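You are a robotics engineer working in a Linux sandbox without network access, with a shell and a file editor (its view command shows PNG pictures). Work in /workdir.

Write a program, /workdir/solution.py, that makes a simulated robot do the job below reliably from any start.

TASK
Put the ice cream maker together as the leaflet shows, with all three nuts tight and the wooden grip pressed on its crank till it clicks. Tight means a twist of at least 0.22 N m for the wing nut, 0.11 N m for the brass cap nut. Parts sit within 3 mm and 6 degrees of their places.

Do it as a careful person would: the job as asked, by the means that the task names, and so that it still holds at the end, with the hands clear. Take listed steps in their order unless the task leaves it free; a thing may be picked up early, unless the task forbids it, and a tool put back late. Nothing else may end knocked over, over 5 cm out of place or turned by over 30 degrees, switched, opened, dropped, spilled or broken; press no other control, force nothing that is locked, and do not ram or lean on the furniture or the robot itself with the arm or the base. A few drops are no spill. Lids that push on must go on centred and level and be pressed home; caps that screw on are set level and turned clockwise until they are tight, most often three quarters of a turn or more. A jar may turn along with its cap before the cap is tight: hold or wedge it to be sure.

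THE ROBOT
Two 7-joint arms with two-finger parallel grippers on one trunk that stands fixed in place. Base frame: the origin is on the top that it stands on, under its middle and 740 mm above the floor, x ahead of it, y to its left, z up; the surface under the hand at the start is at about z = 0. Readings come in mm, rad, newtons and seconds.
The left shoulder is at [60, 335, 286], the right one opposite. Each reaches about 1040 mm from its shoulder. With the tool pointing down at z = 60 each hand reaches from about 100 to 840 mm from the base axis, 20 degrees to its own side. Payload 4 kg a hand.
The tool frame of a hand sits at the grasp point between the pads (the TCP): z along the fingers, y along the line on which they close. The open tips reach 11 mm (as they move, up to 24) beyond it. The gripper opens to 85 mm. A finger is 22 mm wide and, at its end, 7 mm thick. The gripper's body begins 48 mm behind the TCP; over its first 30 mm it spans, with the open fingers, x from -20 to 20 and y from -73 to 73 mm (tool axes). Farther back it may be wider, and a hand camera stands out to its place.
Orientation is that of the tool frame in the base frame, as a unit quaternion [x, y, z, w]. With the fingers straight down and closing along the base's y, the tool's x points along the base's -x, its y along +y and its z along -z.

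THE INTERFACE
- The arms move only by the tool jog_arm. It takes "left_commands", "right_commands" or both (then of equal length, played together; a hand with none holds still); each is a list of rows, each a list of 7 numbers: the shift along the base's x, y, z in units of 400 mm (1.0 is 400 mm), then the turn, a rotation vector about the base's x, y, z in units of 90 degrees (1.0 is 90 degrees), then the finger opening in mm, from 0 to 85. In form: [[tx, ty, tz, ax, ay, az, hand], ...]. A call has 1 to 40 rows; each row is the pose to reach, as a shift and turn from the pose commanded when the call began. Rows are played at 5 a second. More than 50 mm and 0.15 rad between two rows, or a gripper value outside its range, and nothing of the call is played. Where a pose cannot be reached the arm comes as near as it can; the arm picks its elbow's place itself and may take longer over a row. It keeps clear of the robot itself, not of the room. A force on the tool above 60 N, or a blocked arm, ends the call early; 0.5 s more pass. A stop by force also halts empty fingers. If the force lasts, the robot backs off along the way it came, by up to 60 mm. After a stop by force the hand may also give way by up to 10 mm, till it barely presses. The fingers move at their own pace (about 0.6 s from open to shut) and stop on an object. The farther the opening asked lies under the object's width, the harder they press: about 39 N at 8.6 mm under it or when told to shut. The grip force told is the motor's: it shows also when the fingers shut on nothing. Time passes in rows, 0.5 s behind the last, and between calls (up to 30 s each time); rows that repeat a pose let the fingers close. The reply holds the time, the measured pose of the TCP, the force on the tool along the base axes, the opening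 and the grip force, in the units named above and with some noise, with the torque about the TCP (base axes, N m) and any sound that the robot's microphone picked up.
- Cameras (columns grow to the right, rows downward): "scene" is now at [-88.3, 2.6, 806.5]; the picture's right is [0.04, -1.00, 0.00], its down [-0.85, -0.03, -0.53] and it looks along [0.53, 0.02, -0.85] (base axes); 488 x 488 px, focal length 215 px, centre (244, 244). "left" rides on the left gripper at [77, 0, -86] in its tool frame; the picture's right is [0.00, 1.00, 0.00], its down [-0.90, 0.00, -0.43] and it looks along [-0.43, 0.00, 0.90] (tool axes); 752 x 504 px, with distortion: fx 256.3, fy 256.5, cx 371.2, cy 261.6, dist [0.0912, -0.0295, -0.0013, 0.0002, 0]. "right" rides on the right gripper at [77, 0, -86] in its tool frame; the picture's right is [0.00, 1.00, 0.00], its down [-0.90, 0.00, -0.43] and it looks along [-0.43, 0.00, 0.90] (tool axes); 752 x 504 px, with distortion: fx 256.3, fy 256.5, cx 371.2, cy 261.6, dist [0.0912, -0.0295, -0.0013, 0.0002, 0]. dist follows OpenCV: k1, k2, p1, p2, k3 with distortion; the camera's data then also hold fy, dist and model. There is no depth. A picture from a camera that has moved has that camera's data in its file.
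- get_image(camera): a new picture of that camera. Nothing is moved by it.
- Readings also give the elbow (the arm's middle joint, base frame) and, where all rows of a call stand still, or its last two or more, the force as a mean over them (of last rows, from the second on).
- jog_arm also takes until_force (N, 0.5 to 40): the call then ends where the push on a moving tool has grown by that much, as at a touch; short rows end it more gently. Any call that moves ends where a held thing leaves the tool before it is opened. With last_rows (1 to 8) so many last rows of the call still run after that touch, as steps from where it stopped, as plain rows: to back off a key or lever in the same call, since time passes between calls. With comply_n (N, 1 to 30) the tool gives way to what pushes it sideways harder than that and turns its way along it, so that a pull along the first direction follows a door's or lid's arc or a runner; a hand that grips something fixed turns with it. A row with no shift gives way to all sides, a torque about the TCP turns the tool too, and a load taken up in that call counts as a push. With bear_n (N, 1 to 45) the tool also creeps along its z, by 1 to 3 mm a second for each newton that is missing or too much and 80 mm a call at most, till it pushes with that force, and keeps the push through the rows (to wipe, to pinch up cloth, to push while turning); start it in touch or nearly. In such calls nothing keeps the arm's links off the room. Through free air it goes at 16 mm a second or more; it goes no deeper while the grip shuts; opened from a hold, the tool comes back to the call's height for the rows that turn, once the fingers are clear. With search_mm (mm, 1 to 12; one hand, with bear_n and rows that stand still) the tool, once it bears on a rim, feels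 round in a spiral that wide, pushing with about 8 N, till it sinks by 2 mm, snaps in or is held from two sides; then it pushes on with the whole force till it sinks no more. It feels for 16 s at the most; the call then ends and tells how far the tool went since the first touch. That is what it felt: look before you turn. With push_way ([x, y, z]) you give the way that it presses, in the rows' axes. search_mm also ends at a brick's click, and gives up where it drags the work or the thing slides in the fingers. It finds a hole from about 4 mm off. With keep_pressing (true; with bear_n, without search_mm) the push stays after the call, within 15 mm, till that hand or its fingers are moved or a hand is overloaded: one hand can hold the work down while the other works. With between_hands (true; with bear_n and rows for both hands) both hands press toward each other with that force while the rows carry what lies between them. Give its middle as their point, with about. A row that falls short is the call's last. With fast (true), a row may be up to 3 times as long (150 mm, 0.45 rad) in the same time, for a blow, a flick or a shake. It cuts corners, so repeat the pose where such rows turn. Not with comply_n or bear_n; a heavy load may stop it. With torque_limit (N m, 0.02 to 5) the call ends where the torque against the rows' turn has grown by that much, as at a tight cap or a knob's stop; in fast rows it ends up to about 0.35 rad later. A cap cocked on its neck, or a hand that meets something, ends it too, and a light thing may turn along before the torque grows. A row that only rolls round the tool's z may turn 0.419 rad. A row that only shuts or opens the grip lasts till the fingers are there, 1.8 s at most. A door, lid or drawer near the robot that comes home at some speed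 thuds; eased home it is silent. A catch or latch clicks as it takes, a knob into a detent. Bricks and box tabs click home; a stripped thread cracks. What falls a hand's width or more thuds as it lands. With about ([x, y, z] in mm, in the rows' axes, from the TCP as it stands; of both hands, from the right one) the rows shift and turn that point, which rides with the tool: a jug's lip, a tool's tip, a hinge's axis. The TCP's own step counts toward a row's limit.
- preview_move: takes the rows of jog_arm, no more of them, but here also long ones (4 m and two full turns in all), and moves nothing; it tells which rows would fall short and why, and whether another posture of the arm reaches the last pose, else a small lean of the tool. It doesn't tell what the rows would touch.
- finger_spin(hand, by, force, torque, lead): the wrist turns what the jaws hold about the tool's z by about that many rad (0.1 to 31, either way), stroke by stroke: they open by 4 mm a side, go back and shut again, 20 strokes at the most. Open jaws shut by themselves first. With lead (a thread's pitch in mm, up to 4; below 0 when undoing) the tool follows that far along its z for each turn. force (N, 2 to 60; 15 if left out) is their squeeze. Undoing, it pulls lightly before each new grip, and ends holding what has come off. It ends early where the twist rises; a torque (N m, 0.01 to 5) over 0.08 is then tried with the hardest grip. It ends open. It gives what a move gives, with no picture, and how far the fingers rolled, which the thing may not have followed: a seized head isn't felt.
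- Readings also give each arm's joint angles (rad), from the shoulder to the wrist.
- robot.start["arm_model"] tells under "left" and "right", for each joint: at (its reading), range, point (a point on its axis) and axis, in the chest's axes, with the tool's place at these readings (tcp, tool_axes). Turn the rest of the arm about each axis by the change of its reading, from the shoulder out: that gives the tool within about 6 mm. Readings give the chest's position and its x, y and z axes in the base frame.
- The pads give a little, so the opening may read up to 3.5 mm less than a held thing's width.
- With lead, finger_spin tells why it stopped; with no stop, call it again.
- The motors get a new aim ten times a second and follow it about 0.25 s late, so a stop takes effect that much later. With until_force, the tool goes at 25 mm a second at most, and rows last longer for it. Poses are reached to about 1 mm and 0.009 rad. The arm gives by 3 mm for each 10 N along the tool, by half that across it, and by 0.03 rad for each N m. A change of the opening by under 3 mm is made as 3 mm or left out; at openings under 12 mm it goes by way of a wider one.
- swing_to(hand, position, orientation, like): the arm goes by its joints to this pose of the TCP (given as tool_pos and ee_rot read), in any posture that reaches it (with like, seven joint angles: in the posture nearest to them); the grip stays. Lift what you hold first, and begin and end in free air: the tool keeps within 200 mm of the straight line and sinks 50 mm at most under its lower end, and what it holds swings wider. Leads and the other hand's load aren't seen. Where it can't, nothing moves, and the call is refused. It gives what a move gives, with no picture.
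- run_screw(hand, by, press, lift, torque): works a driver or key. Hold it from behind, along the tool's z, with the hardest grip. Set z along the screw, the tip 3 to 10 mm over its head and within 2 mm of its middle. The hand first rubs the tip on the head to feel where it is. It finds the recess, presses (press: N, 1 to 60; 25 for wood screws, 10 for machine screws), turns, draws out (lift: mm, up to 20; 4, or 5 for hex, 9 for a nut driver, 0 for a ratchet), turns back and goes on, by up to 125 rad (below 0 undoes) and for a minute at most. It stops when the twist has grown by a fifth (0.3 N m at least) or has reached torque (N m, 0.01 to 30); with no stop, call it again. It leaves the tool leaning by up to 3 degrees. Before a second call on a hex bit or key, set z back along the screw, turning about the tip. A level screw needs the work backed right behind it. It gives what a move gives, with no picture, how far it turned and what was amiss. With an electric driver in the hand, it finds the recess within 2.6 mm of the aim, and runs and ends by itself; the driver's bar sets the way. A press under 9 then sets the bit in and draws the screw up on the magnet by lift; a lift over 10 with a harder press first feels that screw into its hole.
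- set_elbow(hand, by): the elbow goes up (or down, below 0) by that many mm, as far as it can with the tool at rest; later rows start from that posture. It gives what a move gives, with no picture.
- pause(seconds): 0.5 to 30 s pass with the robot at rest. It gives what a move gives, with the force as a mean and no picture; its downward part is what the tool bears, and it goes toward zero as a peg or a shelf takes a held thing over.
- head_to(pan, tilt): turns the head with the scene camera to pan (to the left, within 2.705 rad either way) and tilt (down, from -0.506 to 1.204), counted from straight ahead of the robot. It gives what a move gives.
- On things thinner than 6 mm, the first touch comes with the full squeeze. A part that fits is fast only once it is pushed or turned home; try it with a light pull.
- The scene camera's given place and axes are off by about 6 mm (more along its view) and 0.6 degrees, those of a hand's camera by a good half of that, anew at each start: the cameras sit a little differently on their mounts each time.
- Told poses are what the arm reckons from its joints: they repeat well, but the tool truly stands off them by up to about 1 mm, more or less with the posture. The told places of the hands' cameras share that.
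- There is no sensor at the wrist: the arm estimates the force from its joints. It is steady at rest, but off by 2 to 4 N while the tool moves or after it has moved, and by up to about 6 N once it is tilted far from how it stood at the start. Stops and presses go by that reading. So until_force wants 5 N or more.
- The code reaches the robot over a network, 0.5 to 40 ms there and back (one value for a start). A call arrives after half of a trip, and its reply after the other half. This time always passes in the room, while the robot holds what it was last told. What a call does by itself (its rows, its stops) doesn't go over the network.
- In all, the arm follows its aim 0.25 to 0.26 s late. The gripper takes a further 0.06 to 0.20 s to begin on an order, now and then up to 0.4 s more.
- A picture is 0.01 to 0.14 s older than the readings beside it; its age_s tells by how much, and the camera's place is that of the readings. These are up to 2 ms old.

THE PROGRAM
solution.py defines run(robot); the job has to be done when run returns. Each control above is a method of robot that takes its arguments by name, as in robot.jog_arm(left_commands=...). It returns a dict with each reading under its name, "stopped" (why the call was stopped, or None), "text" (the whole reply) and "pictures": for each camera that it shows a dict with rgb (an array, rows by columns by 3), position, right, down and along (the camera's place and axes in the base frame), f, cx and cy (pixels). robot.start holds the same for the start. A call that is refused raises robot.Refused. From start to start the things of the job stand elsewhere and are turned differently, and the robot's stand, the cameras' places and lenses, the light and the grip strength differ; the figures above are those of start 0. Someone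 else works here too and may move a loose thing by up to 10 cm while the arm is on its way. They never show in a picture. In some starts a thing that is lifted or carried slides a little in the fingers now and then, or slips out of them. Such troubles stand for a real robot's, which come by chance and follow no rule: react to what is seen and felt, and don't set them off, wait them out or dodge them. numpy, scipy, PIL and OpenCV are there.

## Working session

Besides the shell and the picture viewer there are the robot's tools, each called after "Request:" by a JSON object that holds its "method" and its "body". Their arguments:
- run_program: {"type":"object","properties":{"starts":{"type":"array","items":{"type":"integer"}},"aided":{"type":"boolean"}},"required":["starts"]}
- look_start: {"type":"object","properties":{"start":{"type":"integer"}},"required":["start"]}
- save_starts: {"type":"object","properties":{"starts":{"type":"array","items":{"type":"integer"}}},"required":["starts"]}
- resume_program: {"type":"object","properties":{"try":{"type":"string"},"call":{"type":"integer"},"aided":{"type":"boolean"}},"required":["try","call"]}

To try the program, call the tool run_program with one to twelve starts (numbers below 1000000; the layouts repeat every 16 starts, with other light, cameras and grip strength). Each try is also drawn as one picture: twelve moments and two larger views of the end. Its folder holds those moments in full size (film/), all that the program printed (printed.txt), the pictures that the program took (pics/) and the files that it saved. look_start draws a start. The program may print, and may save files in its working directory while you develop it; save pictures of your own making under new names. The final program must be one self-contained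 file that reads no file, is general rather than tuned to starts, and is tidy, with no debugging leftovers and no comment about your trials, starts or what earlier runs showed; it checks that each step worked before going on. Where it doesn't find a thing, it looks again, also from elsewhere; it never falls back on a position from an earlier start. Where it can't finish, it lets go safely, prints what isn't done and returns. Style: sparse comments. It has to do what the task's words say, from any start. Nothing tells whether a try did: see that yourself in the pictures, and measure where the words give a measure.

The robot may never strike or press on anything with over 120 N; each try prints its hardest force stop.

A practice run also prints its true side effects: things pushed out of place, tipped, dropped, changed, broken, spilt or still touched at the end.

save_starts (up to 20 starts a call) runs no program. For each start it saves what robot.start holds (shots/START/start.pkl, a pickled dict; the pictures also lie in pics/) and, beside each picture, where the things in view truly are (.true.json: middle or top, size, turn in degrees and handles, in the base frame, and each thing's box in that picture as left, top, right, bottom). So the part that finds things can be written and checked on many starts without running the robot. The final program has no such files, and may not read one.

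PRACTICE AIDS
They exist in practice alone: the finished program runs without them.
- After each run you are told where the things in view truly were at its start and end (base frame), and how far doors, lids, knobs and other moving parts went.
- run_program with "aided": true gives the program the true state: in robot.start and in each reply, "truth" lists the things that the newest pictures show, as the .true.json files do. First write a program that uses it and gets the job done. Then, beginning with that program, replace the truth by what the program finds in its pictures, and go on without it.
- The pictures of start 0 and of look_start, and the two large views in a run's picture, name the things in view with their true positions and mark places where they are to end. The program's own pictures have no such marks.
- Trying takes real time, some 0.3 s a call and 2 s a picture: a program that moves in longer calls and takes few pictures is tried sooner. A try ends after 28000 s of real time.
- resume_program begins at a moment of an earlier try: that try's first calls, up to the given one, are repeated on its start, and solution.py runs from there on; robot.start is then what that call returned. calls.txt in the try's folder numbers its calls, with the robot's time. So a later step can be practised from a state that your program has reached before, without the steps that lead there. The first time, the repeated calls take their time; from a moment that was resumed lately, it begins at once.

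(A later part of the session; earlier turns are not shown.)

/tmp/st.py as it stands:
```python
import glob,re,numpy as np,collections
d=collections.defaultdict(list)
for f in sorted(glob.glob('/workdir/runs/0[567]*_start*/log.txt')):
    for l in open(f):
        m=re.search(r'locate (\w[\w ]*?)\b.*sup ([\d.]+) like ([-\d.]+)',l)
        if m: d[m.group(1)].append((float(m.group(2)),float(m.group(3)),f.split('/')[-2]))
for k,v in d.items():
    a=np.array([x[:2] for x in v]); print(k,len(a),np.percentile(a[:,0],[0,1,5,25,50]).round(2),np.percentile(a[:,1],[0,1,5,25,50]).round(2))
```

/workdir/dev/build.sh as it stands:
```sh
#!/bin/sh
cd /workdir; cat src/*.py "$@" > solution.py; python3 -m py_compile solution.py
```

Request:
{"method": "run_program", "body": {"starts": [2011,2012,2031,2017,2021,2027]}}

```text
start 2011: the program ran to its end; ended at 2002 s after 823 calls; force stops 0; side effects: none; picture: runs/075_start2011/film.png
truly, at the start (base frame, mm): ice cream pail middle [315.0, -159.0, 104.0], turned 135.0 degrees; cream can middle [393.0, 62.0, 77.0], turned 68.0 degrees; dasher middle [210.0, 176.0, 40.0], turned -64.0 degrees; can lid middle [458.0, -335.0, 21.0], turned -60.0 degrees; cross frame middle [654.0, -376.0, 23.0], turned -121.0 degrees; crank arm middle [560.0, -258.0, 26.0], turned -20.0 degrees; wing nut middle [484.0, 28.0, 8.0], turned -150.0 degrees; wing nut middle [527.0, -147.0, 9.0], turned -95.0 degrees; brass cap nut middle [686.0, -137.0, 10.0], turned -29.0 degrees; crank grip middle [523.0, -55.0, 12.0], turned 47.0 degrees; ice cream maker leaflet middle [340.0, -540.0, 133.0], turned 133.0 degrees; ice cream parts board middle [209.0, 110.0, 9.0], turned 135.0 degrees; ice cream parts board middle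 [590.0, -272.0, 9.0], turned 135.0 degrees
truly, at the end (base frame, mm): ice cream pail middle [311.0, -164.0, 104.0], turned 132.0 degrees; cream can middle [310.0, -164.0, 89.0], turned -166.0 degrees; can lid middle [311.0, -164.0, 166.0], turned 71.0 degrees; cross frame middle [311.0, -164.0, 192.0], turned -48.0 degrees; crank arm middle [336.0, -142.0, 221.0], turned 41.0 degrees; wing nut middle [384.0, -246.0, 205.0], turned 112.0 degrees; wing nut middle [238.0, -82.0, 205.0], turned -102.0 degrees; brass cap nut middle [312.0, -164.0, 226.0], turned 42.0 degrees; crank grip middle [362.0, -119.0, 237.0], turned -20.0 degrees; ice cream maker leaflet middle [340.0, -540.0, 133.0], turned 133.0 degrees
truly, parts that move: toaster browning dial turns from 0 (shut) to 250 (open) degrees: 100 at the start, 100 to 100 on the way, 100 at the end; toaster cancel button slides from 0 (shut) to 2 (open) mm: -0 at the start, -0 to -0 on the way, -0 at the end; toaster lever slides from 0 (shut) to 76 (open) mm: -0 at the start, -0 to -0 on the way, -0 at the end
The ice cream maker is put together.

start 2012: the program ran to its end; ended at 2747 s after 1167 calls; force stops 0; side effects: none; picture: runs/075_start2012/film.png
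truly, at the start (base frame, mm): ice cream pail middle [364.0, -68.0, 104.0], turned -138.0 degrees; cream can middle [169.0, 82.0, 81.0], turned 141.0 degrees; dasher middle [381.0, 71.0, 32.0], turned -105.0 degrees; can lid middle [461.0, -243.0, 21.0], turned 138.0 degrees; cross frame middle [651.0, -262.0, 29.0], turned -135.0 degrees; crank arm middle [569.0, -163.0, 26.0], turned 135.0 degrees; wing nut middle [467.0, 109.0, 8.0], turned 171.0 degrees; wing nut middle [548.0, -287.0, 16.0], turned 4.0 degrees; brass cap nut middle [608.0, -82.0, 18.0], turned -180.0 degrees; crank grip middle [676.0, -382.0, 12.0], turned 117.0 degrees; ice cream maker leaflet middle [388.0, -464.0, 133.0], turned 133.0 degrees; ice cream parts board middle [590.0, -202.0, 9.0], turned 135.0 degrees; ice cream parts board middle [217.0, 185.0, 9.0], turned 138.0 degrees
truly, at the end (base frame, mm): ice cream pail middle [366.0, -69.0, 104.0], turned -139.0 degrees; cream can middle [366.0, -68.0, 89.0], turned 73.0 degrees; can lid middle [366.0, -69.0, 166.0], turned 84.0 degrees; cross frame middle [365.0, -69.0, 192.0], turned 42.0 degrees; crank arm middle [343.0, -45.0, 222.0], turned 132.0 degrees; wing nut middle [283.0, -142.0, 205.0], turned 143.0 degrees; wing nut middle [448.0, 4.0, 205.0], turned -37.0 degrees; brass cap nut middle [365.0, -69.0, 226.0], turned 153.0 degrees; crank grip middle [320.0, -19.0, 237.0], turned 109.0 degrees; ice cream maker leaflet middle [388.0, -464.0, 133.0], turned 133.0 degrees
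truly, parts that move: toaster browning dial turns from 0 (shut) to 250 (open) degrees: 100 at the start, 100 to 100 on the way, 100 at the end; toaster cancel button slides from 0 (shut) to 2 (open) mm: -0 at the start, -0 to -0 on the way, -0 at the end; toaster lever slides from 0 (shut) to 76 (open) mm: -0 at the start, -0 to -0 on the way, -0 at the end
Trouble in tightening wing nut 2: the wing nut slipped out of the fingers
Trouble in tightening wing nut 2: the right hand did not get there (stopped in row 4 (right hand): the held thing left the tool; the commanded pose is now the measured one)
Trouble in freeing the right hand: the wing nut slipped out of the fingers
Trouble in tightening wing nut 2: the left hand did not get there (stopped in row 3 (left hand): the held thing left the tool; the commanded pose is now the measured one)
Trouble in freeing the left hand: the wing nut slipped out of the fingers
Trouble in pressing the grip on: the right arm did not get there (stopped (right hand): the held thing left the tool; the commanded pose is now the measured one)
Trouble in freeing the right hand: the grip slipped out of the fingers
The ice cream maker is put together.

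start 2031: the program ran to its end; ended at 1956 s after 767 calls; force stops 0; side effects: none; picture: runs/075_start2031/film.png
truly, at the start (base frame, mm): ice cream pail middle [382.0, -99.0, 104.0], turned 135.0 degrees; cream can middle [157.0, 2.0, 77.0], turned 65.0 degrees; dasher middle [435.0, 27.0, 32.0], turned 36.0 degrees; can lid middle [585.0, -245.0, 21.0], turned 137.0 degrees; cross frame middle [787.0, -259.0, 29.0], turned 34.0 degrees; crank arm middle [695.0, -158.0, 26.0], turned -154.0 degrees; wing nut middle [551.0, 68.0, 8.0], turned 145.0 degrees; wing nut middle [637.0, -314.0, 16.0], turned -141.0 degrees; brass cap nut middle [472.0, 67.0, 10.0], turned -126.0 degrees; crank grip middle [558.0, -17.0, 12.0], turned 143.0 degrees; ice cream maker leaflet middle [432.0, -479.0, 133.0], turned 140.0 degrees; ice cream parts board middle [259.0, 158.0, 9.0], turned 137.0 degrees
truly, at the end (base frame, mm): ice cream pail middle [382.0, -99.0, 104.0], turned 134.0 degrees; cream can middle [381.0, -99.0, 89.0], turned -159.0 degrees; can lid middle [382.0, -99.0, 166.0], turned -166.0 degrees; cross frame middle [383.0, -98.0, 192.0], turned 134.0 degrees; crank arm middle [408.0, -76.0, 221.0], turned 42.0 degrees; wing nut middle [305.0, -20.0, 205.0], turned -5.0 degrees; wing nut middle [459.0, -178.0, 205.0], turned 125.0 degrees; brass cap nut middle [384.0, -98.0, 226.0], turned 174.0 degrees; crank grip middle [433.0, -53.0, 236.0], turned -56.0 degrees; ice cream maker leaflet middle [432.0, -479.0, 133.0], turned 140.0 degrees
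truly, parts that move: toaster browning dial turns from 0 (shut) to 250 (open) degrees: 100 at the start, 100 to 100 on the way, 100 at the end; toaster cancel button slides from 0 (shut) to 2 (open) mm: -0 at the start, -0 to -0 on the way, -0 at the end; toaster lever slides from 0 (shut) to 76 (open) mm: -0 at the start, -0 to -0 on the way, -0 at the end
The ice cream maker is put together.

start 2017: the program ran to its end; ended at 1896 s after 757 calls; force stops 0; side effects: none; picture: runs/075_start2017/film.png
truly, at the start (base frame, mm): ice cream pail middle [346.0, -134.0, 104.0], turned 135.0 degrees; cream can middle [173.0, 32.0, 81.0], turned 9.0 degrees; dasher middle [325.0, -3.0, 32.0], turned -79.0 degrees; can lid middle [518.0, -281.0, 21.0], turned 36.0 degrees; cross frame middle [687.0, -298.0, 29.0], turned -135.0 degrees; crank arm middle [626.0, -250.0, 26.0], turned 131.0 degrees; wing nut middle [787.0, -281.0, 8.0], turned -107.0 degrees; wing nut middle [741.0, -185.0, 16.0], turned -128.0 degrees; brass cap nut middle [626.0, -94.0, 18.0], turned -150.0 degrees; crank grip middle [677.0, -52.0, 16.0], turned 21.0 degrees; ice cream maker leaflet middle [399.0, -529.0, 133.0], turned 136.0 degrees; ice cream parts board middle [626.0, -237.0, 9.0], turned 135.0 degrees; ice cream parts board middle [244.0, 145.0, 9.0], turned 135.0 degrees
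truly, at the end (base frame, mm): ice cream pail middle [347.0, -134.0, 104.0], turned 135.0 degrees; cream can middle [347.0, -134.0, 89.0], turned -31.0 degrees; can lid middle [348.0, -134.0, 166.0], turned 0.0 degrees; cross frame middle [348.0, -134.0, 192.0], turned 135.0 degrees; crank arm middle [372.0, -111.0, 222.0], turned 43.0 degrees; wing nut middle [269.0, -56.0, 205.0], turned 143.0 degrees; wing nut middle [424.0, -212.0, 205.0], turned 115.0 degrees; brass cap nut middle [348.0, -133.0, 226.0], turned 92.0 degrees; crank grip middle [397.0, -88.0, 237.0], turned -60.0 degrees; ice cream maker leaflet middle [399.0, -529.0, 133.0], turned 136.0 degrees
truly, parts that move: toaster browning dial turns from 0 (shut) to 250 (open) degrees: 100 at the start, 100 to 100 on the way, 100 at the end; toaster cancel button slides from 0 (shut) to 2 (open) mm: -0 at the start, -0 to -0 on the way, -0 at the end; toaster lever slides from 0 (shut) to 76 (open) mm: -0 at the start, -0 to -0 on the way, -0 at the end
The ice cream maker is put together.

start 2021: the program ran to its end; ended at 2534 s after 946 calls; force stops 0; side effects: none; picture: runs/075_start2021/film.png
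truly, at the start (base frame, mm): ice cream pail middle [393.0, -19.0, 104.0], turned 132.0 degrees; cream can middle [266.0, 172.0, 81.0], turned -97.0 degrees; dasher middle [129.0, 398.0, 32.0], turned -127.0 degrees; can lid middle [569.0, -152.0, 21.0], turned 135.0 degrees; cross frame middle [775.0, -180.0, 27.0], turned -116.0 degrees; crank arm middle [640.0, -93.0, 26.0], turned 135.0 degrees; wing nut middle [480.0, 208.0, 8.0], turned -100.0 degrees; wing nut middle [606.0, 109.0, 8.0], turned 94.0 degrees; brass cap nut middle [503.0, 163.0, 10.0], turned 131.0 degrees; crank grip middle [796.0, -16.0, 12.0], turned -65.0 degrees; ice cream parts board middle [291.0, 259.0, 9.0], turned 136.0 degrees; ice cream maker leaflet middle [437.0, -397.0, 133.0], turned 129.0 degrees
truly, at the end (base frame, mm): ice cream pail middle [394.0, -18.0, 104.0], turned 130.0 degrees; cream can middle [393.0, -18.0, 89.0], turned -17.0 degrees; can lid middle [393.0, -18.0, 166.0], turned 115.0 degrees; cross frame middle [393.0, -18.0, 192.0], turned -50.0 degrees; crank arm middle [419.0, 3.0, 221.0], turned 37.0 degrees; wing nut middle [465.0, -102.0, 205.0], turned 2.0 degrees; wing nut middle [324.0, 66.0, 205.0], turned 158.0 degrees; brass cap nut middle [394.0, -17.0, 226.0], turned 164.0 degrees; crank grip middle [446.0, 23.0, 237.0], turned 58.0 degrees; ice cream maker leaflet middle [437.0, -397.0, 133.0], turned 129.0 degrees
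truly, parts that move: toaster cancel button slides from 0 (shut) to 2 (open) mm: -0 at the start, -0 to -0 on the way, -0 at the end; toaster browning dial turns from 0 (shut) to 250 (open) degrees: 100 at the start, 100 to 100 on the way, 100 at the end; toaster lever slides from 0 (shut) to 76 (open) mm: -0 at the start, -0 to -0 on the way, -0 at the end
Trouble in tightening wing nut 1: the left hand did not get there (stopped in row 4 (left hand): the held thing left the tool; the commanded pose is now the measured one)
Trouble in freeing the left hand: the wing nut slipped out of the fingers
Trouble in tightening wing nut 2: the wing nut slipped out of the fingers
Trouble in pressing the grip on: the grip slipped out of the fingers
The ice cream maker is put together.

start 2027: the program ran to its end; ended at 2395 s after 918 calls; force stops 0; side effects: none; picture: runs/075_start2027/film.png
truly, at the start (base frame, mm): ice cream pail middle [315.0, -159.0, 104.0], turned 135.0 degrees; cream can middle [393.0, 62.0, 77.0], turned 68.0 degrees; dasher middle [210.0, 176.0, 40.0], turned -64.0 degrees; can lid middle [458.0, -335.0, 21.0], turned -60.0 degrees; cross frame middle [654.0, -376.0, 23.0], turned -121.0 degrees; crank arm middle [560.0, -258.0, 26.0], turned -20.0 degrees; wing nut middle [484.0, 28.0, 8.0], turned -150.0 degrees; wing nut middle [527.0, -147.0, 9.0], turned -95.0 degrees; brass cap nut middle [686.0, -137.0, 10.0], turned -29.0 degrees; crank grip middle [523.0, -55.0, 12.0], turned 47.0 degrees; ice cream maker leaflet middle [341.0, -540.0, 133.0], turned 133.0 degrees; ice cream parts board middle [590.0, -272.0, 9.0], turned 135.0 degrees
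truly, at the end (base frame, mm): ice cream pail middle [316.0, -160.0, 104.0], turned 133.0 degrees; cream can middle [315.0, -161.0, 89.0], turned 129.0 degrees; can lid middle [316.0, -161.0, 166.0], turned 66.0 degrees; cross frame middle [316.0, -160.0, 192.0], turned -47.0 degrees; crank arm middle [341.0, -139.0, 221.0], turned 42.0 degrees; wing nut middle [240.0, -80.0, 205.0], turned -85.0 degrees; wing nut middle [391.0, -241.0, 205.0], turned -80.0 degrees; brass cap nut middle [317.0, -160.0, 226.0], turned 84.0 degrees; crank grip middle [367.0, -116.0, 236.0], turned -104.0 degrees; ice cream maker leaflet middle [341.0, -540.0, 133.0], turned 133.0 degrees
truly, parts that move: toaster browning dial turns from 0 (shut) to 250 (open) degrees: 100 at the start, 100 to 100 on the way, 100 at the end; toaster cancel button slides from 0 (shut) to 2 (open) mm: -0 at the start, -0 to -0 on the way, -0 at the end; toaster lever slides from 0 (shut) to 76 (open) mm: -0 at the start, -0 to -0 on the way, -0 at the end
Trouble in putting the frame on: the frame slipped out of the fingers
Trouble in tightening wing nut 2: the right hand did not get there (stopped in row 3 (right hand): the held thing left the tool; the commanded pose is now the measured one)
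Trouble in freeing the right hand: the wing nut slipped out of the fingers
Trouble in pressing the grip on: the right hand did not get there (stopped in row 4 (right hand): the held thing left the tool; the commanded pose is now the measured one)
Trouble in freeing the right hand: the grip slipped out of the fingers
The ice cream maker is put together.
```

```bash
cd /workdir; grep -l "leant on" runs/075*/log.txt; grep -h "CRASH\|-> False" runs/075*/log.txt | cut -c1-150 | head -20; sed -i "s#0\[567\]\*#075*#" /tmp/st.py && python3 /tmp/st.py; for r in runs/075*; do echo $r $(grep "END cpu" $r/log.txt); done; grep -h "finger_spin" runs/075*/log.txt | grep -i "twist" | cut -c1-260 | head -8
```

```text
 95  257s locate can -> False [ 314.7 -158.3   16. ] z[ 0.001 -0.002  1.   ] yaw 136.0 sup 0.00 like 0.00 
372  867s pick wing nut -> False  
388  907s pick wing nut -> False  
136  366s close_in lid -> False low 0.3 
137  368s pick lid -> False  
117  307s locate can -> False [ 315.8 -160.3   16.1] z[ 0.001 -0.     1.   ] yaw 90.8 sup 0.00 like 0.00 
pail 23 [0.89 0.89 0.9  0.9  0.93] [0.64 0.66 0.75 0.77 0.8 ]
can 18 [0.   0.   0.   0.88 0.95] [0.   0.   0.   0.74 0.8 ]
dasher 6 [0.66 0.66 0.67 0.71 0.74] [0.39 0.39 0.4  0.45 0.59]
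lid 12 [0.83 0.83 0.84 0.88 0.89] [0.81 0.81 0.81 0.85 0.88]
frame 57 [0.8  0.81 0.83 0.88 0.89] [0.77 0.78 0.79 0.84 0.86]
wing 36 [0.53 0.57 0.69 0.8  0.83] [0.44 0.48 0.61 0.78 0.81]
crank 18 [0.69 0.7  0.72 0.76 0.86] [0.59 0.59 0.6  0.69 0.8 ]
cap 18 [0.87 0.87 0.88 0.88 0.88] [0.64 0.64 0.64 0.69 0.72]
grip 40 [0.81 0.81 0.81 0.84 0.86] [0.7  0.72 0.75 0.78 0.82]
runs/075_start2011 823 2002s END cpu 149 mem 579
runs/075_start2012 1167 2747s END cpu 237 mem 659
runs/075_start2017 757 1896s END cpu 133 mem 670
runs/075_start2021 945 2534s END cpu 185 mem 627
runs/075_start2027 918 2395s END cpu 174 mem 668
runs/075_start2031 767 1956s END cpu 141 mem 661
329  766s      finger_spin r {'by': 3.141592653589793, 'force': 30, 'torque': 0.4, 'lead': 1.25} [393.4, -237.9, 219.9] F [-1.6, 0.7, -2.8] Mz -0.05 w 25.5 [-0.7  0.7 -1.6  1.9  0.8  1.3  0.5] the twist at the wrist rose to the torque asked for {'fingers rolle
331  779s      finger_spin r {'by': np.float64(2.6463300000000003), 'force': 30, 'torque': 0.4, 'lead': 1.25} [393.0, -237.5, 221.1] F [-1.7, -0.8, -2.7] Mz 0.06 w 27.6 [-0.7  0.7 -1.6  1.9  0.7  1.3  0.4] the twist at the wrist rose to the torque asked for {'
530 1246s      finger_spin r {'by': 3.141592653589793, 'force': 30, 'torque': 0.4, 'lead': 1.25} [236.5, -83.5, 219.8] F [-0.9, -0.5, -1.9] Mz 0.0 w 26.0 [-0.1  0.6 -1.6  2.   0.6  1.2  0.2] the twist at the wrist rose to the torque asked for {'fingers rolled'
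532 1263s      finger_spin r {'by': np.float64(2.3203300000000002), 'force': 30, 'torque': 0.4, 'lead': 1.25} [235.9, -82.7, 219.4] F [-1.8, -1.1, -1.2] Mz 0.06 w 27.6 [-0.1  0.3 -1.2  2.   0.3  1.  -0.4] the twist at the wrist rose to the torque asked for {'f
534 1276s      finger_spin r {'by': np.float64(1.7233300000000003), 'force': 30, 'torque': 0.4, 'lead': 1.25} [236.0, -83.9, 220.5] F [-0.5, 0.2, -1.6] Mz 0.19 w 28.1 [-0.1  0.3 -1.2  2.   0.3  1.  -0.5] the twist at the wrist rose to the torque asked for {'fi
684 1710s      finger_spin r {'by': 12.566370614359172, 'force': 15, 'torque': 0.2, 'lead': 1.0} [312.0, -163.6, 243.9] F [-2.5, 1.2, -2.3] Mz -0.09 w 35.6 [ 0.3  0.1 -0.3  2.   0.   1.1  0.2] the twist at the wrist rose to the torque asked for {'fingers rolle
687 1724s      finger_spin r {'by': 12.566370614359172, 'force': 15, 'torque': 0.2, 'lead': 1.0} [310.1, -163.9, 243.9] F [-1.8, 0.8, -1.4] Mz 0.18 w 36.1 [ 0.3  0.1 -0.3  2.   0.   1.1 -0.1] the twist at the wrist rose to the torque asked for {'fingers rolled
689 1736s      finger_spin r {'by': 12.566370614359172, 'force': 15, 'torque': 0.2, 'lead': 1.0} [309.7, -164.3, 244.0] F [-0.4, -1.1, -0.9] Mz 0.16 w 36.1 [ 0.3  0.1 -0.3  2.   0.   1.1 -0.2] the twist at the wrist rose to the torque asked for {'fingers rolle
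```

View /workdir/runs/075_start2012/film.png

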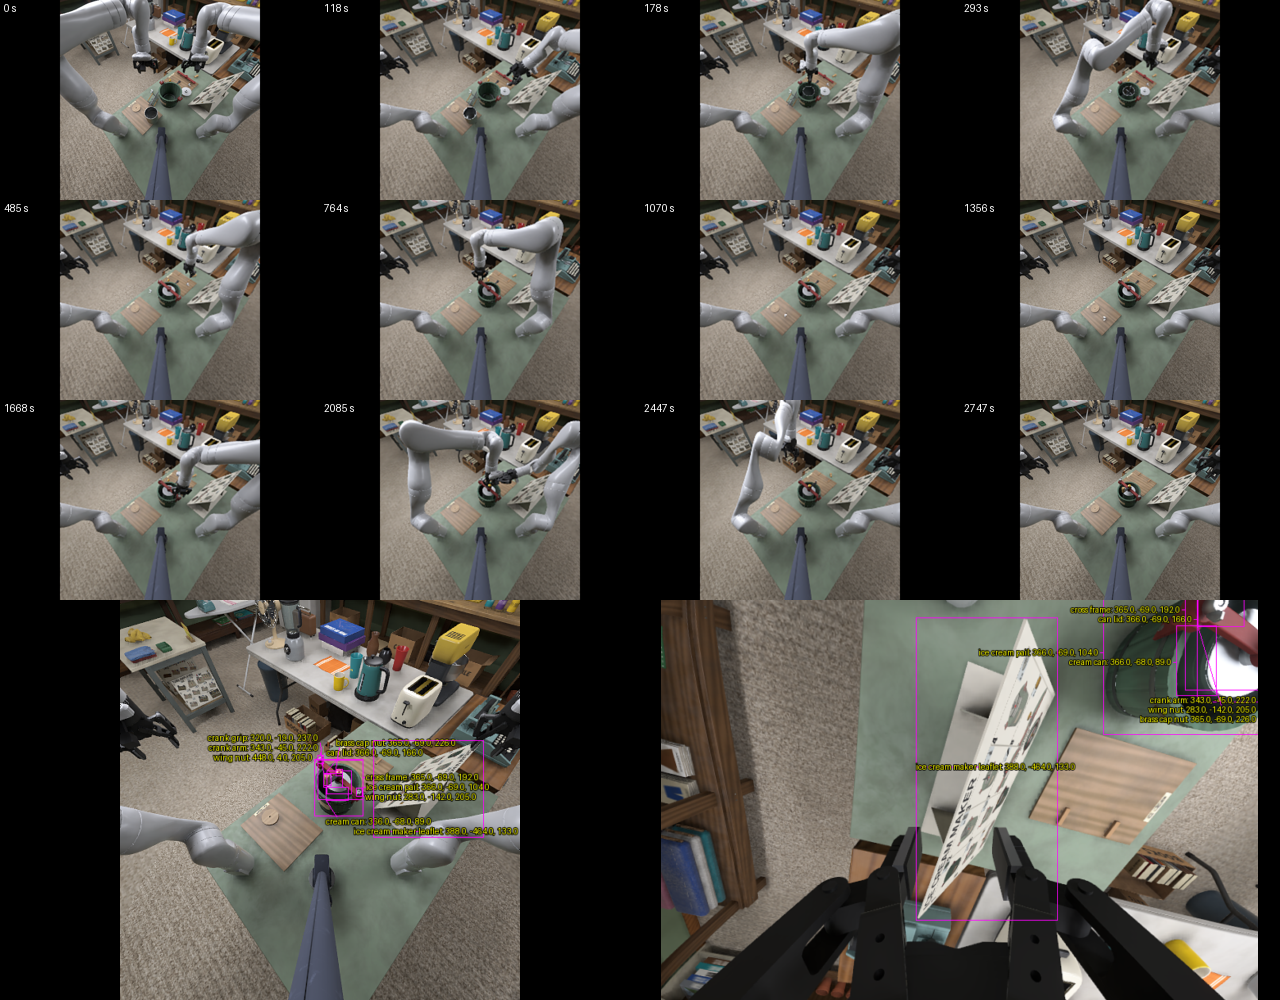

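```bash
cd /workdir && sh dev/build.sh && cp solution.py dev/final_076.py && cp -r src dev/src_076 && wc -l solution.py && awk 'length>120' solution.py; grep -n -i "trial\|debug\|start [0-9]\|open(\|pickle\|truth\|todo" solution.py; diff dev/final_074.py solution.py | grep '^>' | cut -c1-125
```

```text
2674 solution.py
> # Room for swings, for the straight moves at their ends, and between a held part and the table's edge; best first.
> ROUTE_MARGINS = ((40, 10, 150), (40, 10, 105), (30, 10, 85), (40, 10, 50), (30, 10, 0), (30, 10, -np.inf),
>                  (20, 0, -np.inf), (20, -5, -np.inf), (10, -5, -np.inf))
>     def swing_clear(self, start, goal, obstacles, margin, inset=-np.inf):
>         if self.inset(tools) < inset:
>     def inset(self, tools):
>         """How far a held part keeps within the table's edge at these poses."""
>         if self.held is None:
>             return np.inf
>         return depth_within(self.cell.table, (tools @ self.hold)[:, :3] @ np.r_[self.held.kind.shape.middle, 1]).min()
>     def exits(self, q, clear, obstacles, line_margin):
>                 if clear(end, end) and self.line_clear(tool, self.arm.tool_at(end), obstacles, line_margin):
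>                     yield end
>                     break
>         ends = self.inset(self.arm.forward(np.array([start, goal]))[0])
>         for margin, line_margin, inset in ROUTE_MARGINS:
>             clear = functools.partial(self.swing_clear, obstacles=obstacles, margin=margin, inset=min(inset, ends - 10))
>             first, last = (list(self.exits(q, clear, obstacles, line_margin)) for q in (start, goal))
>                 if clear(*pair):
>                 if clear(via, via):
>                     halves = [next((q for q in found if clear(q, via)), None) for found in (first, last)]
> 
>         def straight_to(T, within):
>             roomy = is_clear(*carried(self.own_balls(), along_line(T, self.tool, 20)), obstacles, 20)
>             self.move(T, 40 if roomy else 12, within)
> 
>             return straight_to(goal, 6)
>             straight_to(self.arm.tool_at(path[0]), 12)
>             straight_to(goal, 6)
>             balls = hand_balls(round(width))
>             load = np.r_[balls, kind.balls_at(inverse(grasp))]
>             for margin, aside in itertools.product((12, 0), (0 * EZ, *ring(20, 0, 8))):
>                 way_up = [shifted(tool, k * (lift + aside)) for k in (0.3, 0.6, 1)]
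>                 if is_clear(*carried(balls, way_up[-1]), loose, margin) and is_clear(*carried(load, way_up), loose):
>             else:
>                 cost += 5
> # Long straight edges meet some edge of a picture almost anywhere, so these parts have to fit better than others.
> LEAST_SUPPORT = {frame_kind: 0.7, crank_kind: 0.58}
> def pin_top(view, point, radius):
>     places, ways = point + spread(4.5, 0.25), ring(1, 0, 16)
>     k = np.argmax(inner - 0.4 * outer)
>     if inner[k] < 1.12 * outer[k] or norm(places[k] - point) > 4.1:
>         raise Trouble("the end of the pin or thread is not where it should be")
>     return places[k]
>         # Only the lugs or the frame tell the pail's heading.
>         if self.frame.built_in or view.shows(apply(self.pail.T, LUG_MARKS), self.occluders(self.pail)).mean() < 0.25:
>         else:
>         if self.frame.built_in:
>             self.follow_frame(view)
> 
>     def follow_frame(self, view):
>         """Takes the pail's pose from the frame on it; tightening a wing nut can swing both round that stud."""
>         others = self.occluders(self.frame)
>         fits = [slide(FRAME, start, [view], spread(24, 1.5), others) for start in self.frame.T @ swings(90, 1)]
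>         if not any(self.locate(self.frame, view, guess) for guess in (max(fits, key=lambda fit: fit[0])[1], None)):
>             raise Trouble("the frame is not to be made out on the pail")
>         seen = self.frame.T
>         self.shift(self.pail, upright(seen[:3, 3] * [1, 1, 0], heading(seen[:3, 0])))
>         self.frame.T = seen
>     def locate(self, thing, view, guess=None):
>         starts = (thing.T if guess is None else guess) @ PLAY.get(thing.kind, [np.eye(4)])
>         if support(shape, T, [view], others) < LEAST_SUPPORT.get(thing.kind, SEEN):
>         goal = centred(goal, pin_top(view, np.r_[goal[:2, 3], top], radius))
>         goal = centred(goal, pin_top(view, apply(self.pail.T, SHAFT_TOP * EZ), SHAFT_END))
>         goal = centred(goal, pin_top(view, apply(self.crank.T, [PIN_X, 0, PIN_TOP]), PIN_END))
```

Request:
{"method": "run_program", "body": {"starts": [3000,3001,3002,3005,3006,3008]}}

```text
start 3000: the program ran to its end; ended at 2047 s after 828 calls; force stops 0; side effects: none; picture: runs/076_start3000/film.png
truly, at the start (base frame, mm): ice cream pail middle [382.0, -28.0, 104.0], turned 135.0 degrees; cream can middle [187.0, 102.0, 79.0], turned 83.0 degrees; dasher middle [481.0, 123.0, 31.0], turned 82.0 degrees; can lid middle [539.0, -182.0, 21.0], turned -113.0 degrees; cross frame middle [761.0, -163.0, 29.0], turned -120.0 degrees; crank arm middle [640.0, -93.0, 26.0], turned 135.0 degrees; wing nut middle [425.0, 129.0, 8.0], turned 155.0 degrees; wing nut middle [636.0, 117.0, 8.0], turned -45.0 degrees; brass cap nut middle [531.0, 148.0, 10.0], turned 3.0 degrees; crank grip middle [568.0, -17.0, 12.0], turned 150.0 degrees; ice cream maker leaflet middle [438.0, -416.0, 133.0], turned 144.0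 degrees; ice cream parts board middle [275.0, 245.0, 9.0], turned 133.0 degrees; ice cream parts board middle [661.0, -131.0, 9.0], turned 135.0 degrees
truly, at the end (base frame, mm): ice cream pail middle [383.0, -28.0, 104.0], turned 134.0 degrees; cream can middle [383.0, -28.0, 89.0], turned -72.0 degrees; can lid middle [383.0, -28.0, 166.0], turned 59.0 degrees; cross frame middle [383.0, -28.0, 192.0], turned -45.0 degrees; crank arm middle [407.0, -5.0, 221.0], turned 43.0 degrees; wing nut middle [460.0, -107.0, 205.0], turned 51.0 degrees; wing nut middle [307.0, 51.0, 205.0], turned -138.0 degrees; brass cap nut middle [384.0, -27.0, 226.0], turned 166.0 degrees; crank grip middle [432.0, 18.0, 237.0], turned 62.0 degrees; ice cream maker leaflet middle [438.0, -416.0, 133.0], turned 144.0 degrees
truly, parts that move: toaster browning dial turns from 0 (shut) to 250 (open) degrees: 100 at the start, 100 to 100 on the way, 100 at the end; toaster cancel button slides from 0 (shut) to 2 (open) mm: -0 at the start, -0 to -0 on the way, -0 at the end
The ice cream maker is put together.

start 3001: the program ran to its end; ended at 1963 s after 743 calls; force stops 0; side effects: none; picture: runs/076_start3001/film.png
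truly, at the start (base frame, mm): ice cream pail middle [382.0, -28.0, 104.0], turned 135.0 degrees; cream can middle [187.0, 113.0, 79.0], turned 126.0 degrees; dasher middle [158.0, 283.0, 36.0], turned 122.0 degrees; can lid middle [536.0, -192.0, 21.0], turned -132.0 degrees; cross frame middle [722.0, -192.0, 29.0], turned -135.0 degrees; crank arm middle [655.0, -82.0, 26.0], turned -159.0 degrees; wing nut middle [577.0, 111.0, 8.0], turned 28.0 degrees; wing nut middle [794.0, -211.0, 8.0], turned -102.0 degrees; brass cap nut middle [559.0, 56.0, 10.0], turned -126.0 degrees; crank grip middle [798.0, -48.0, 17.0], turned 30.0 degrees; ice cream maker leaflet middle [438.0, -412.0, 133.0], turned 140.0 degrees; ice cream parts board middle [279.0, 251.0, 9.0], turned 135.0 degrees; ice cream parts board middle [661.0, -131.0, 9.0], turned 135.0 degrees
truly, at the end (base frame, mm): ice cream pail middle [381.0, -28.0, 104.0], turned 132.0 degrees; cream can middle [381.0, -29.0, 89.0], turned -4.0 degrees; can lid middle [380.0, -28.0, 166.0], turned 147.0 degrees; cross frame middle [380.0, -28.0, 192.0], turned -48.0 degrees; crank arm middle [406.0, -7.0, 221.0], turned 40.0 degrees; wing nut middle [307.0, 53.0, 205.0], turned -70.0 degrees; wing nut middle [455.0, -110.0, 205.0], turned 78.0 degrees; brass cap nut middle [381.0, -28.0, 226.0], turned -134.0 degrees; crank grip middle [432.0, 15.0, 237.0], turned 45.0 degrees; ice cream maker leaflet middle [438.0, -412.0, 133.0], turned 140.0 degrees
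truly, parts that move: toaster browning dial turns from 0 (shut) to 250 (open) degrees: 100 at the start, 100 to 100 on the way, 100 at the end; toaster cancel button slides from 0 (shut) to 2 (open) mm: -0 at the start, -0 to -0 on the way, -0 at the end; toaster lever slides from 0 (shut) to 76 (open) mm: -0 at the start, -0 to -0 on the way, -0 at the end
The ice cream maker is put together.

start 3002: the program ran to its end; ended at 2358 s after 1018 calls; force stops 0; side effects: none; picture: runs/076_start3002/film.png
truly, at the start (base frame, mm): ice cream pail middle [311.0, -170.0, 104.0], turned 135.0 degrees; cream can middle [135.0, -48.0, 78.0], turned 133.0 degrees; dasher middle [330.0, 24.0, 32.0], turned 75.0 degrees; can lid middle [499.0, -293.0, 21.0], turned 135.0 degrees; cross frame middle [674.0, -339.0, 29.0], turned 44.0 degrees; crank arm middle [569.0, -234.0, 26.0], turned 135.0 degrees; wing nut middle [721.0, -374.0, 8.0], turned 110.0 degrees; wing nut middle [655.0, -130.0, 16.0], turned 25.0 degrees; brass cap nut middle [534.0, -43.0, 10.0], turned -162.0 degrees; crank grip middle [717.0, -167.0, 16.0], turned 45.0 degrees; ice cream maker leaflet middle [370.0, -550.0, 133.0], turned 139.0 degrees; ice cream parts board middle [217.0, 113.0, 9.0], turned 135.0 degrees
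truly, at the end (base frame, mm): ice cream pail middle [312.0, -170.0, 104.0], turned 134.0 degrees; cream can middle [311.0, -170.0, 89.0], turned -71.0 degrees; can lid middle [311.0, -170.0, 166.0], turned 89.0 degrees; cross frame middle [312.0, -169.0, 192.0], turned 134.0 degrees; crank arm middle [336.0, -146.0, 221.0], turned 43.0 degrees; wing nut middle [235.0, -91.0, 205.0], turned -172.0 degrees; wing nut middle [388.0, -249.0, 205.0], turned 115.0 degrees; brass cap nut middle [312.0, -168.0, 226.0], turned 60.0 degrees; crank grip middle [361.0, -123.0, 236.0], turned -124.0 degrees; ice cream maker leaflet middle [370.0, -550.0, 133.0], turned 139.0 degrees
truly, parts that move: toaster browning dial turns from 0 (shut) to 250 (open) degrees: 100 at the start, 100 to 100 on the way, 100 at the end; toaster cancel button slides from 0 (shut) to 2 (open) mm: -0 at the start, -0 to -0 on the way, -0 at the end; toaster lever slides from 0 (shut) to 76 (open) mm: -0 at the start, -0 to -0 on the way, -0 at the end
Trouble in putting the crank on: the crank slipped out of the fingers
Trouble in putting the crank on: no way to bring the crank there
Trouble in putting the crank on: the right arm did not get there (stopped (right hand): the held thing left the tool; the commanded pose is now the measured one)
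Trouble in freeing the right hand: the crank slipped out of the fingers
The ice cream maker is put together.

start 3005: the program ran to its end; ended at 1866 s after 732 calls; force stops 0; side effects: none; picture: runs/076_start3005/film.png
truly, at the start (base frame, mm): ice cream pail middle [382.0, -99.0, 104.0], turned 135.0 degrees; cream can middle [247.0, 57.0, 81.0], turned -149.0 degrees; dasher middle [241.0, 417.0, 32.0], turned -19.0 degrees; can lid middle [576.0, -215.0, 21.0], turned 132.0 degrees; cross frame middle [727.0, -262.0, 29.0], turned -138.0 degrees; crank arm middle [669.0, -142.0, 26.0], turned 51.0 degrees; wing nut middle [542.0, 95.0, 8.0], turned -128.0 degrees; wing nut middle [623.0, -61.0, 9.0], turned -127.0 degrees; brass cap nut middle [428.0, 62.0, 10.0], turned -120.0 degrees; crank grip middle [642.0, -3.0, 12.0], turned -80.0 degrees; ice cream maker leaflet middle [401.0, -454.0, 133.0], turned 127.0 degrees; ice cream parts board middle [279.0, 180.0, 9.0], turned 135.0 degrees; ice cream parts board middle [669.0, -198.0, 9.0], turned 132.0 degrees
truly, at the end (base frame, mm): ice cream pail middle [382.0, -98.0, 104.0], turned 134.0 degrees; cream can middle [380.0, -98.0, 89.0], turned 116.0 degrees; can lid middle [380.0, -98.0, 166.0], turned -165.0 degrees; cross frame middle [381.0, -97.0, 192.0], turned -46.0 degrees; crank arm middle [404.0, -73.0, 221.0], turned 45.0 degrees; wing nut middle [458.0, -177.0, 205.0], turned 126.0 degrees; wing nut middle [306.0, -19.0, 205.0], turned -69.0 degrees; brass cap nut middle [381.0, -97.0, 226.0], turned 169.0 degrees; crank grip middle [429.0, -49.0, 237.0], turned 120.0 degrees; ice cream maker leaflet middle [401.0, -454.0, 133.0], turned 127.0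 degrees
truly, parts that move: toaster browning dial turns from 0 (shut) to 250 (open) degrees: 100 at the start, 100 to 100 on the way, 100 at the end; toaster cancel button slides from 0 (shut) to 2 (open) mm: -0 at the start, -0 to -0 on the way, -0 at the end; toaster lever slides from 0 (shut) to 76 (open) mm: -0 at the start, -0 to -0 on the way, -0 at the end
The ice cream maker is put together.

start 3006: the program ran to its end; ended at 2153 s after 825 calls; force stops 0; side effects: none; picture: runs/076_start3006/film.png
truly, at the start (base frame, mm): ice cream pail middle [382.0, -28.0, 104.0], turned 135.0 degrees; cream can middle [214.0, 141.0, 81.0], turned -173.0 degrees; dasher middle [318.0, 262.0, 45.0], turned 20.0 degrees; can lid middle [569.0, -152.0, 21.0], turned 135.0 degrees; cross frame middle [722.0, -192.0, 29.0], turned -135.0 degrees; crank arm middle [665.0, -181.0, 26.0], turned -137.0 degrees; wing nut middle [480.0, 180.0, 8.0], turned -122.0 degrees; wing nut middle [751.0, -248.0, 8.0], turned 166.0 degrees; brass cap nut middle [681.0, -375.0, 10.0], turned 141.0 degrees; crank grip middle [528.0, 146.0, 12.0], turned -172.0 degrees; ice cream maker leaflet middle [467.0, -396.0, 133.0], turned 135.0 degrees; ice cream parts board middle [279.0, 251.0, 9.0], turned 135.0 degrees; ice cream parts board middle [661.0, -131.0, 9.0], turned 135.0 degrees
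truly, at the end (base frame, mm): ice cream pail middle [381.0, -29.0, 104.0], turned 134.0 degrees; cream can middle [380.0, -29.0, 89.0], turned -19.0 degrees; can lid middle [381.0, -29.0, 166.0], turned 37.0 degrees; cross frame middle [382.0, -29.0, 192.0], turned -47.0 degrees; crank arm middle [406.0, -6.0, 221.0], turned 43.0 degrees; wing nut middle [305.0, 51.0, 205.0], turned 51.0 degrees; wing nut middle [457.0, -108.0, 205.0], turned -24.0 degrees; brass cap nut middle [383.0, -28.0, 226.0], turned 92.0 degrees; crank grip middle [431.0, 17.0, 236.0], turned 116.0 degrees; ice cream maker leaflet middle [467.0, -396.0, 133.0], turned 135.0 degrees
truly, parts that move: toaster browning dial turns from 0 (shut) to 250 (open) degrees: 100 at the start, 100 to 100 on the way, 100 at the end; toaster cancel button slides from 0 (shut) to 2 (open) mm: -0 at the start, -0 to -0 on the way, -0 at the end; toaster lever slides from 0 (shut) to 76 (open) mm: -0 at the start, -0 to -0 on the way, -0 at the end
Trouble in tightening wing nut 1: the wing nut slipped out of the fingers
The ice cream maker is put together.

start 3008: the program ran to its end; ended at 1978 s after 766 calls; force stops 0; side effects: none; picture: runs/076_start3008/film.png
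truly, at the start (base frame, mm): ice cream pail middle [346.0, -64.0, 104.0], turned 135.0 degrees; cream can middle [153.0, 159.0, 81.0], turned 58.0 degrees; dasher middle [450.0, 117.0, 32.0], turned 95.0 degrees; can lid middle [511.0, -214.0, 21.0], turned 135.0 degrees; cross frame middle [664.0, -254.0, 29.0], turned -135.0 degrees; crank arm middle [582.0, -155.0, 26.0], turned 135.0 degrees; wing nut middle [779.0, -137.0, 9.0], turned -24.0 degrees; wing nut middle [764.0, -258.0, 8.0], turned 5.0 degrees; brass cap nut middle [533.0, 106.0, 10.0], turned -73.0 degrees; crank grip middle [621.0, 25.0, 12.0], turned 113.0 degrees; ice cream parts board middle [241.0, 205.0, 9.0], turned 134.0 degrees; ice cream maker leaflet middle [384.0, -449.0, 133.0], turned 122.0 degrees
truly, at the end (base frame, mm): ice cream pail middle [347.0, -60.0, 104.0], turned 131.0 degrees; cream can middle [346.0, -61.0, 89.0], turned 96.0 degrees; can lid middle [346.0, -60.0, 166.0], turned 103.0 degrees; cross frame middle [347.0, -60.0, 192.0], turned -49.0 degrees; crank arm middle [372.0, -39.0, 221.0], turned 39.0 degrees; wing nut middle [420.0, -143.0, 205.0], turned 61.0 degrees; wing nut middle [275.0, 23.0, 205.0], turned 49.0 degrees; brass cap nut middle [347.0, -59.0, 226.0], turned 103.0 degrees; crank grip middle [399.0, -17.0, 237.0], turned -156.0 degrees; ice cream maker leaflet middle [384.0, -449.0, 133.0], turned 122.0 degrees
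truly, parts that move: toaster browning dial turns from 0 (shut) to 250 (open) degrees: 100 at the start, 100 to 100 on the way, 100 at the end; toaster cancel button slides from 0 (shut) to 2 (open) mm: -0 at the start, -0 to -0 on the way, -0 at the end; toaster lever slides from 0 (shut) to 76 (open) mm: -0 at the start, -0 to -0 on the way, -0 at the end
The ice cream maker is put together.
```

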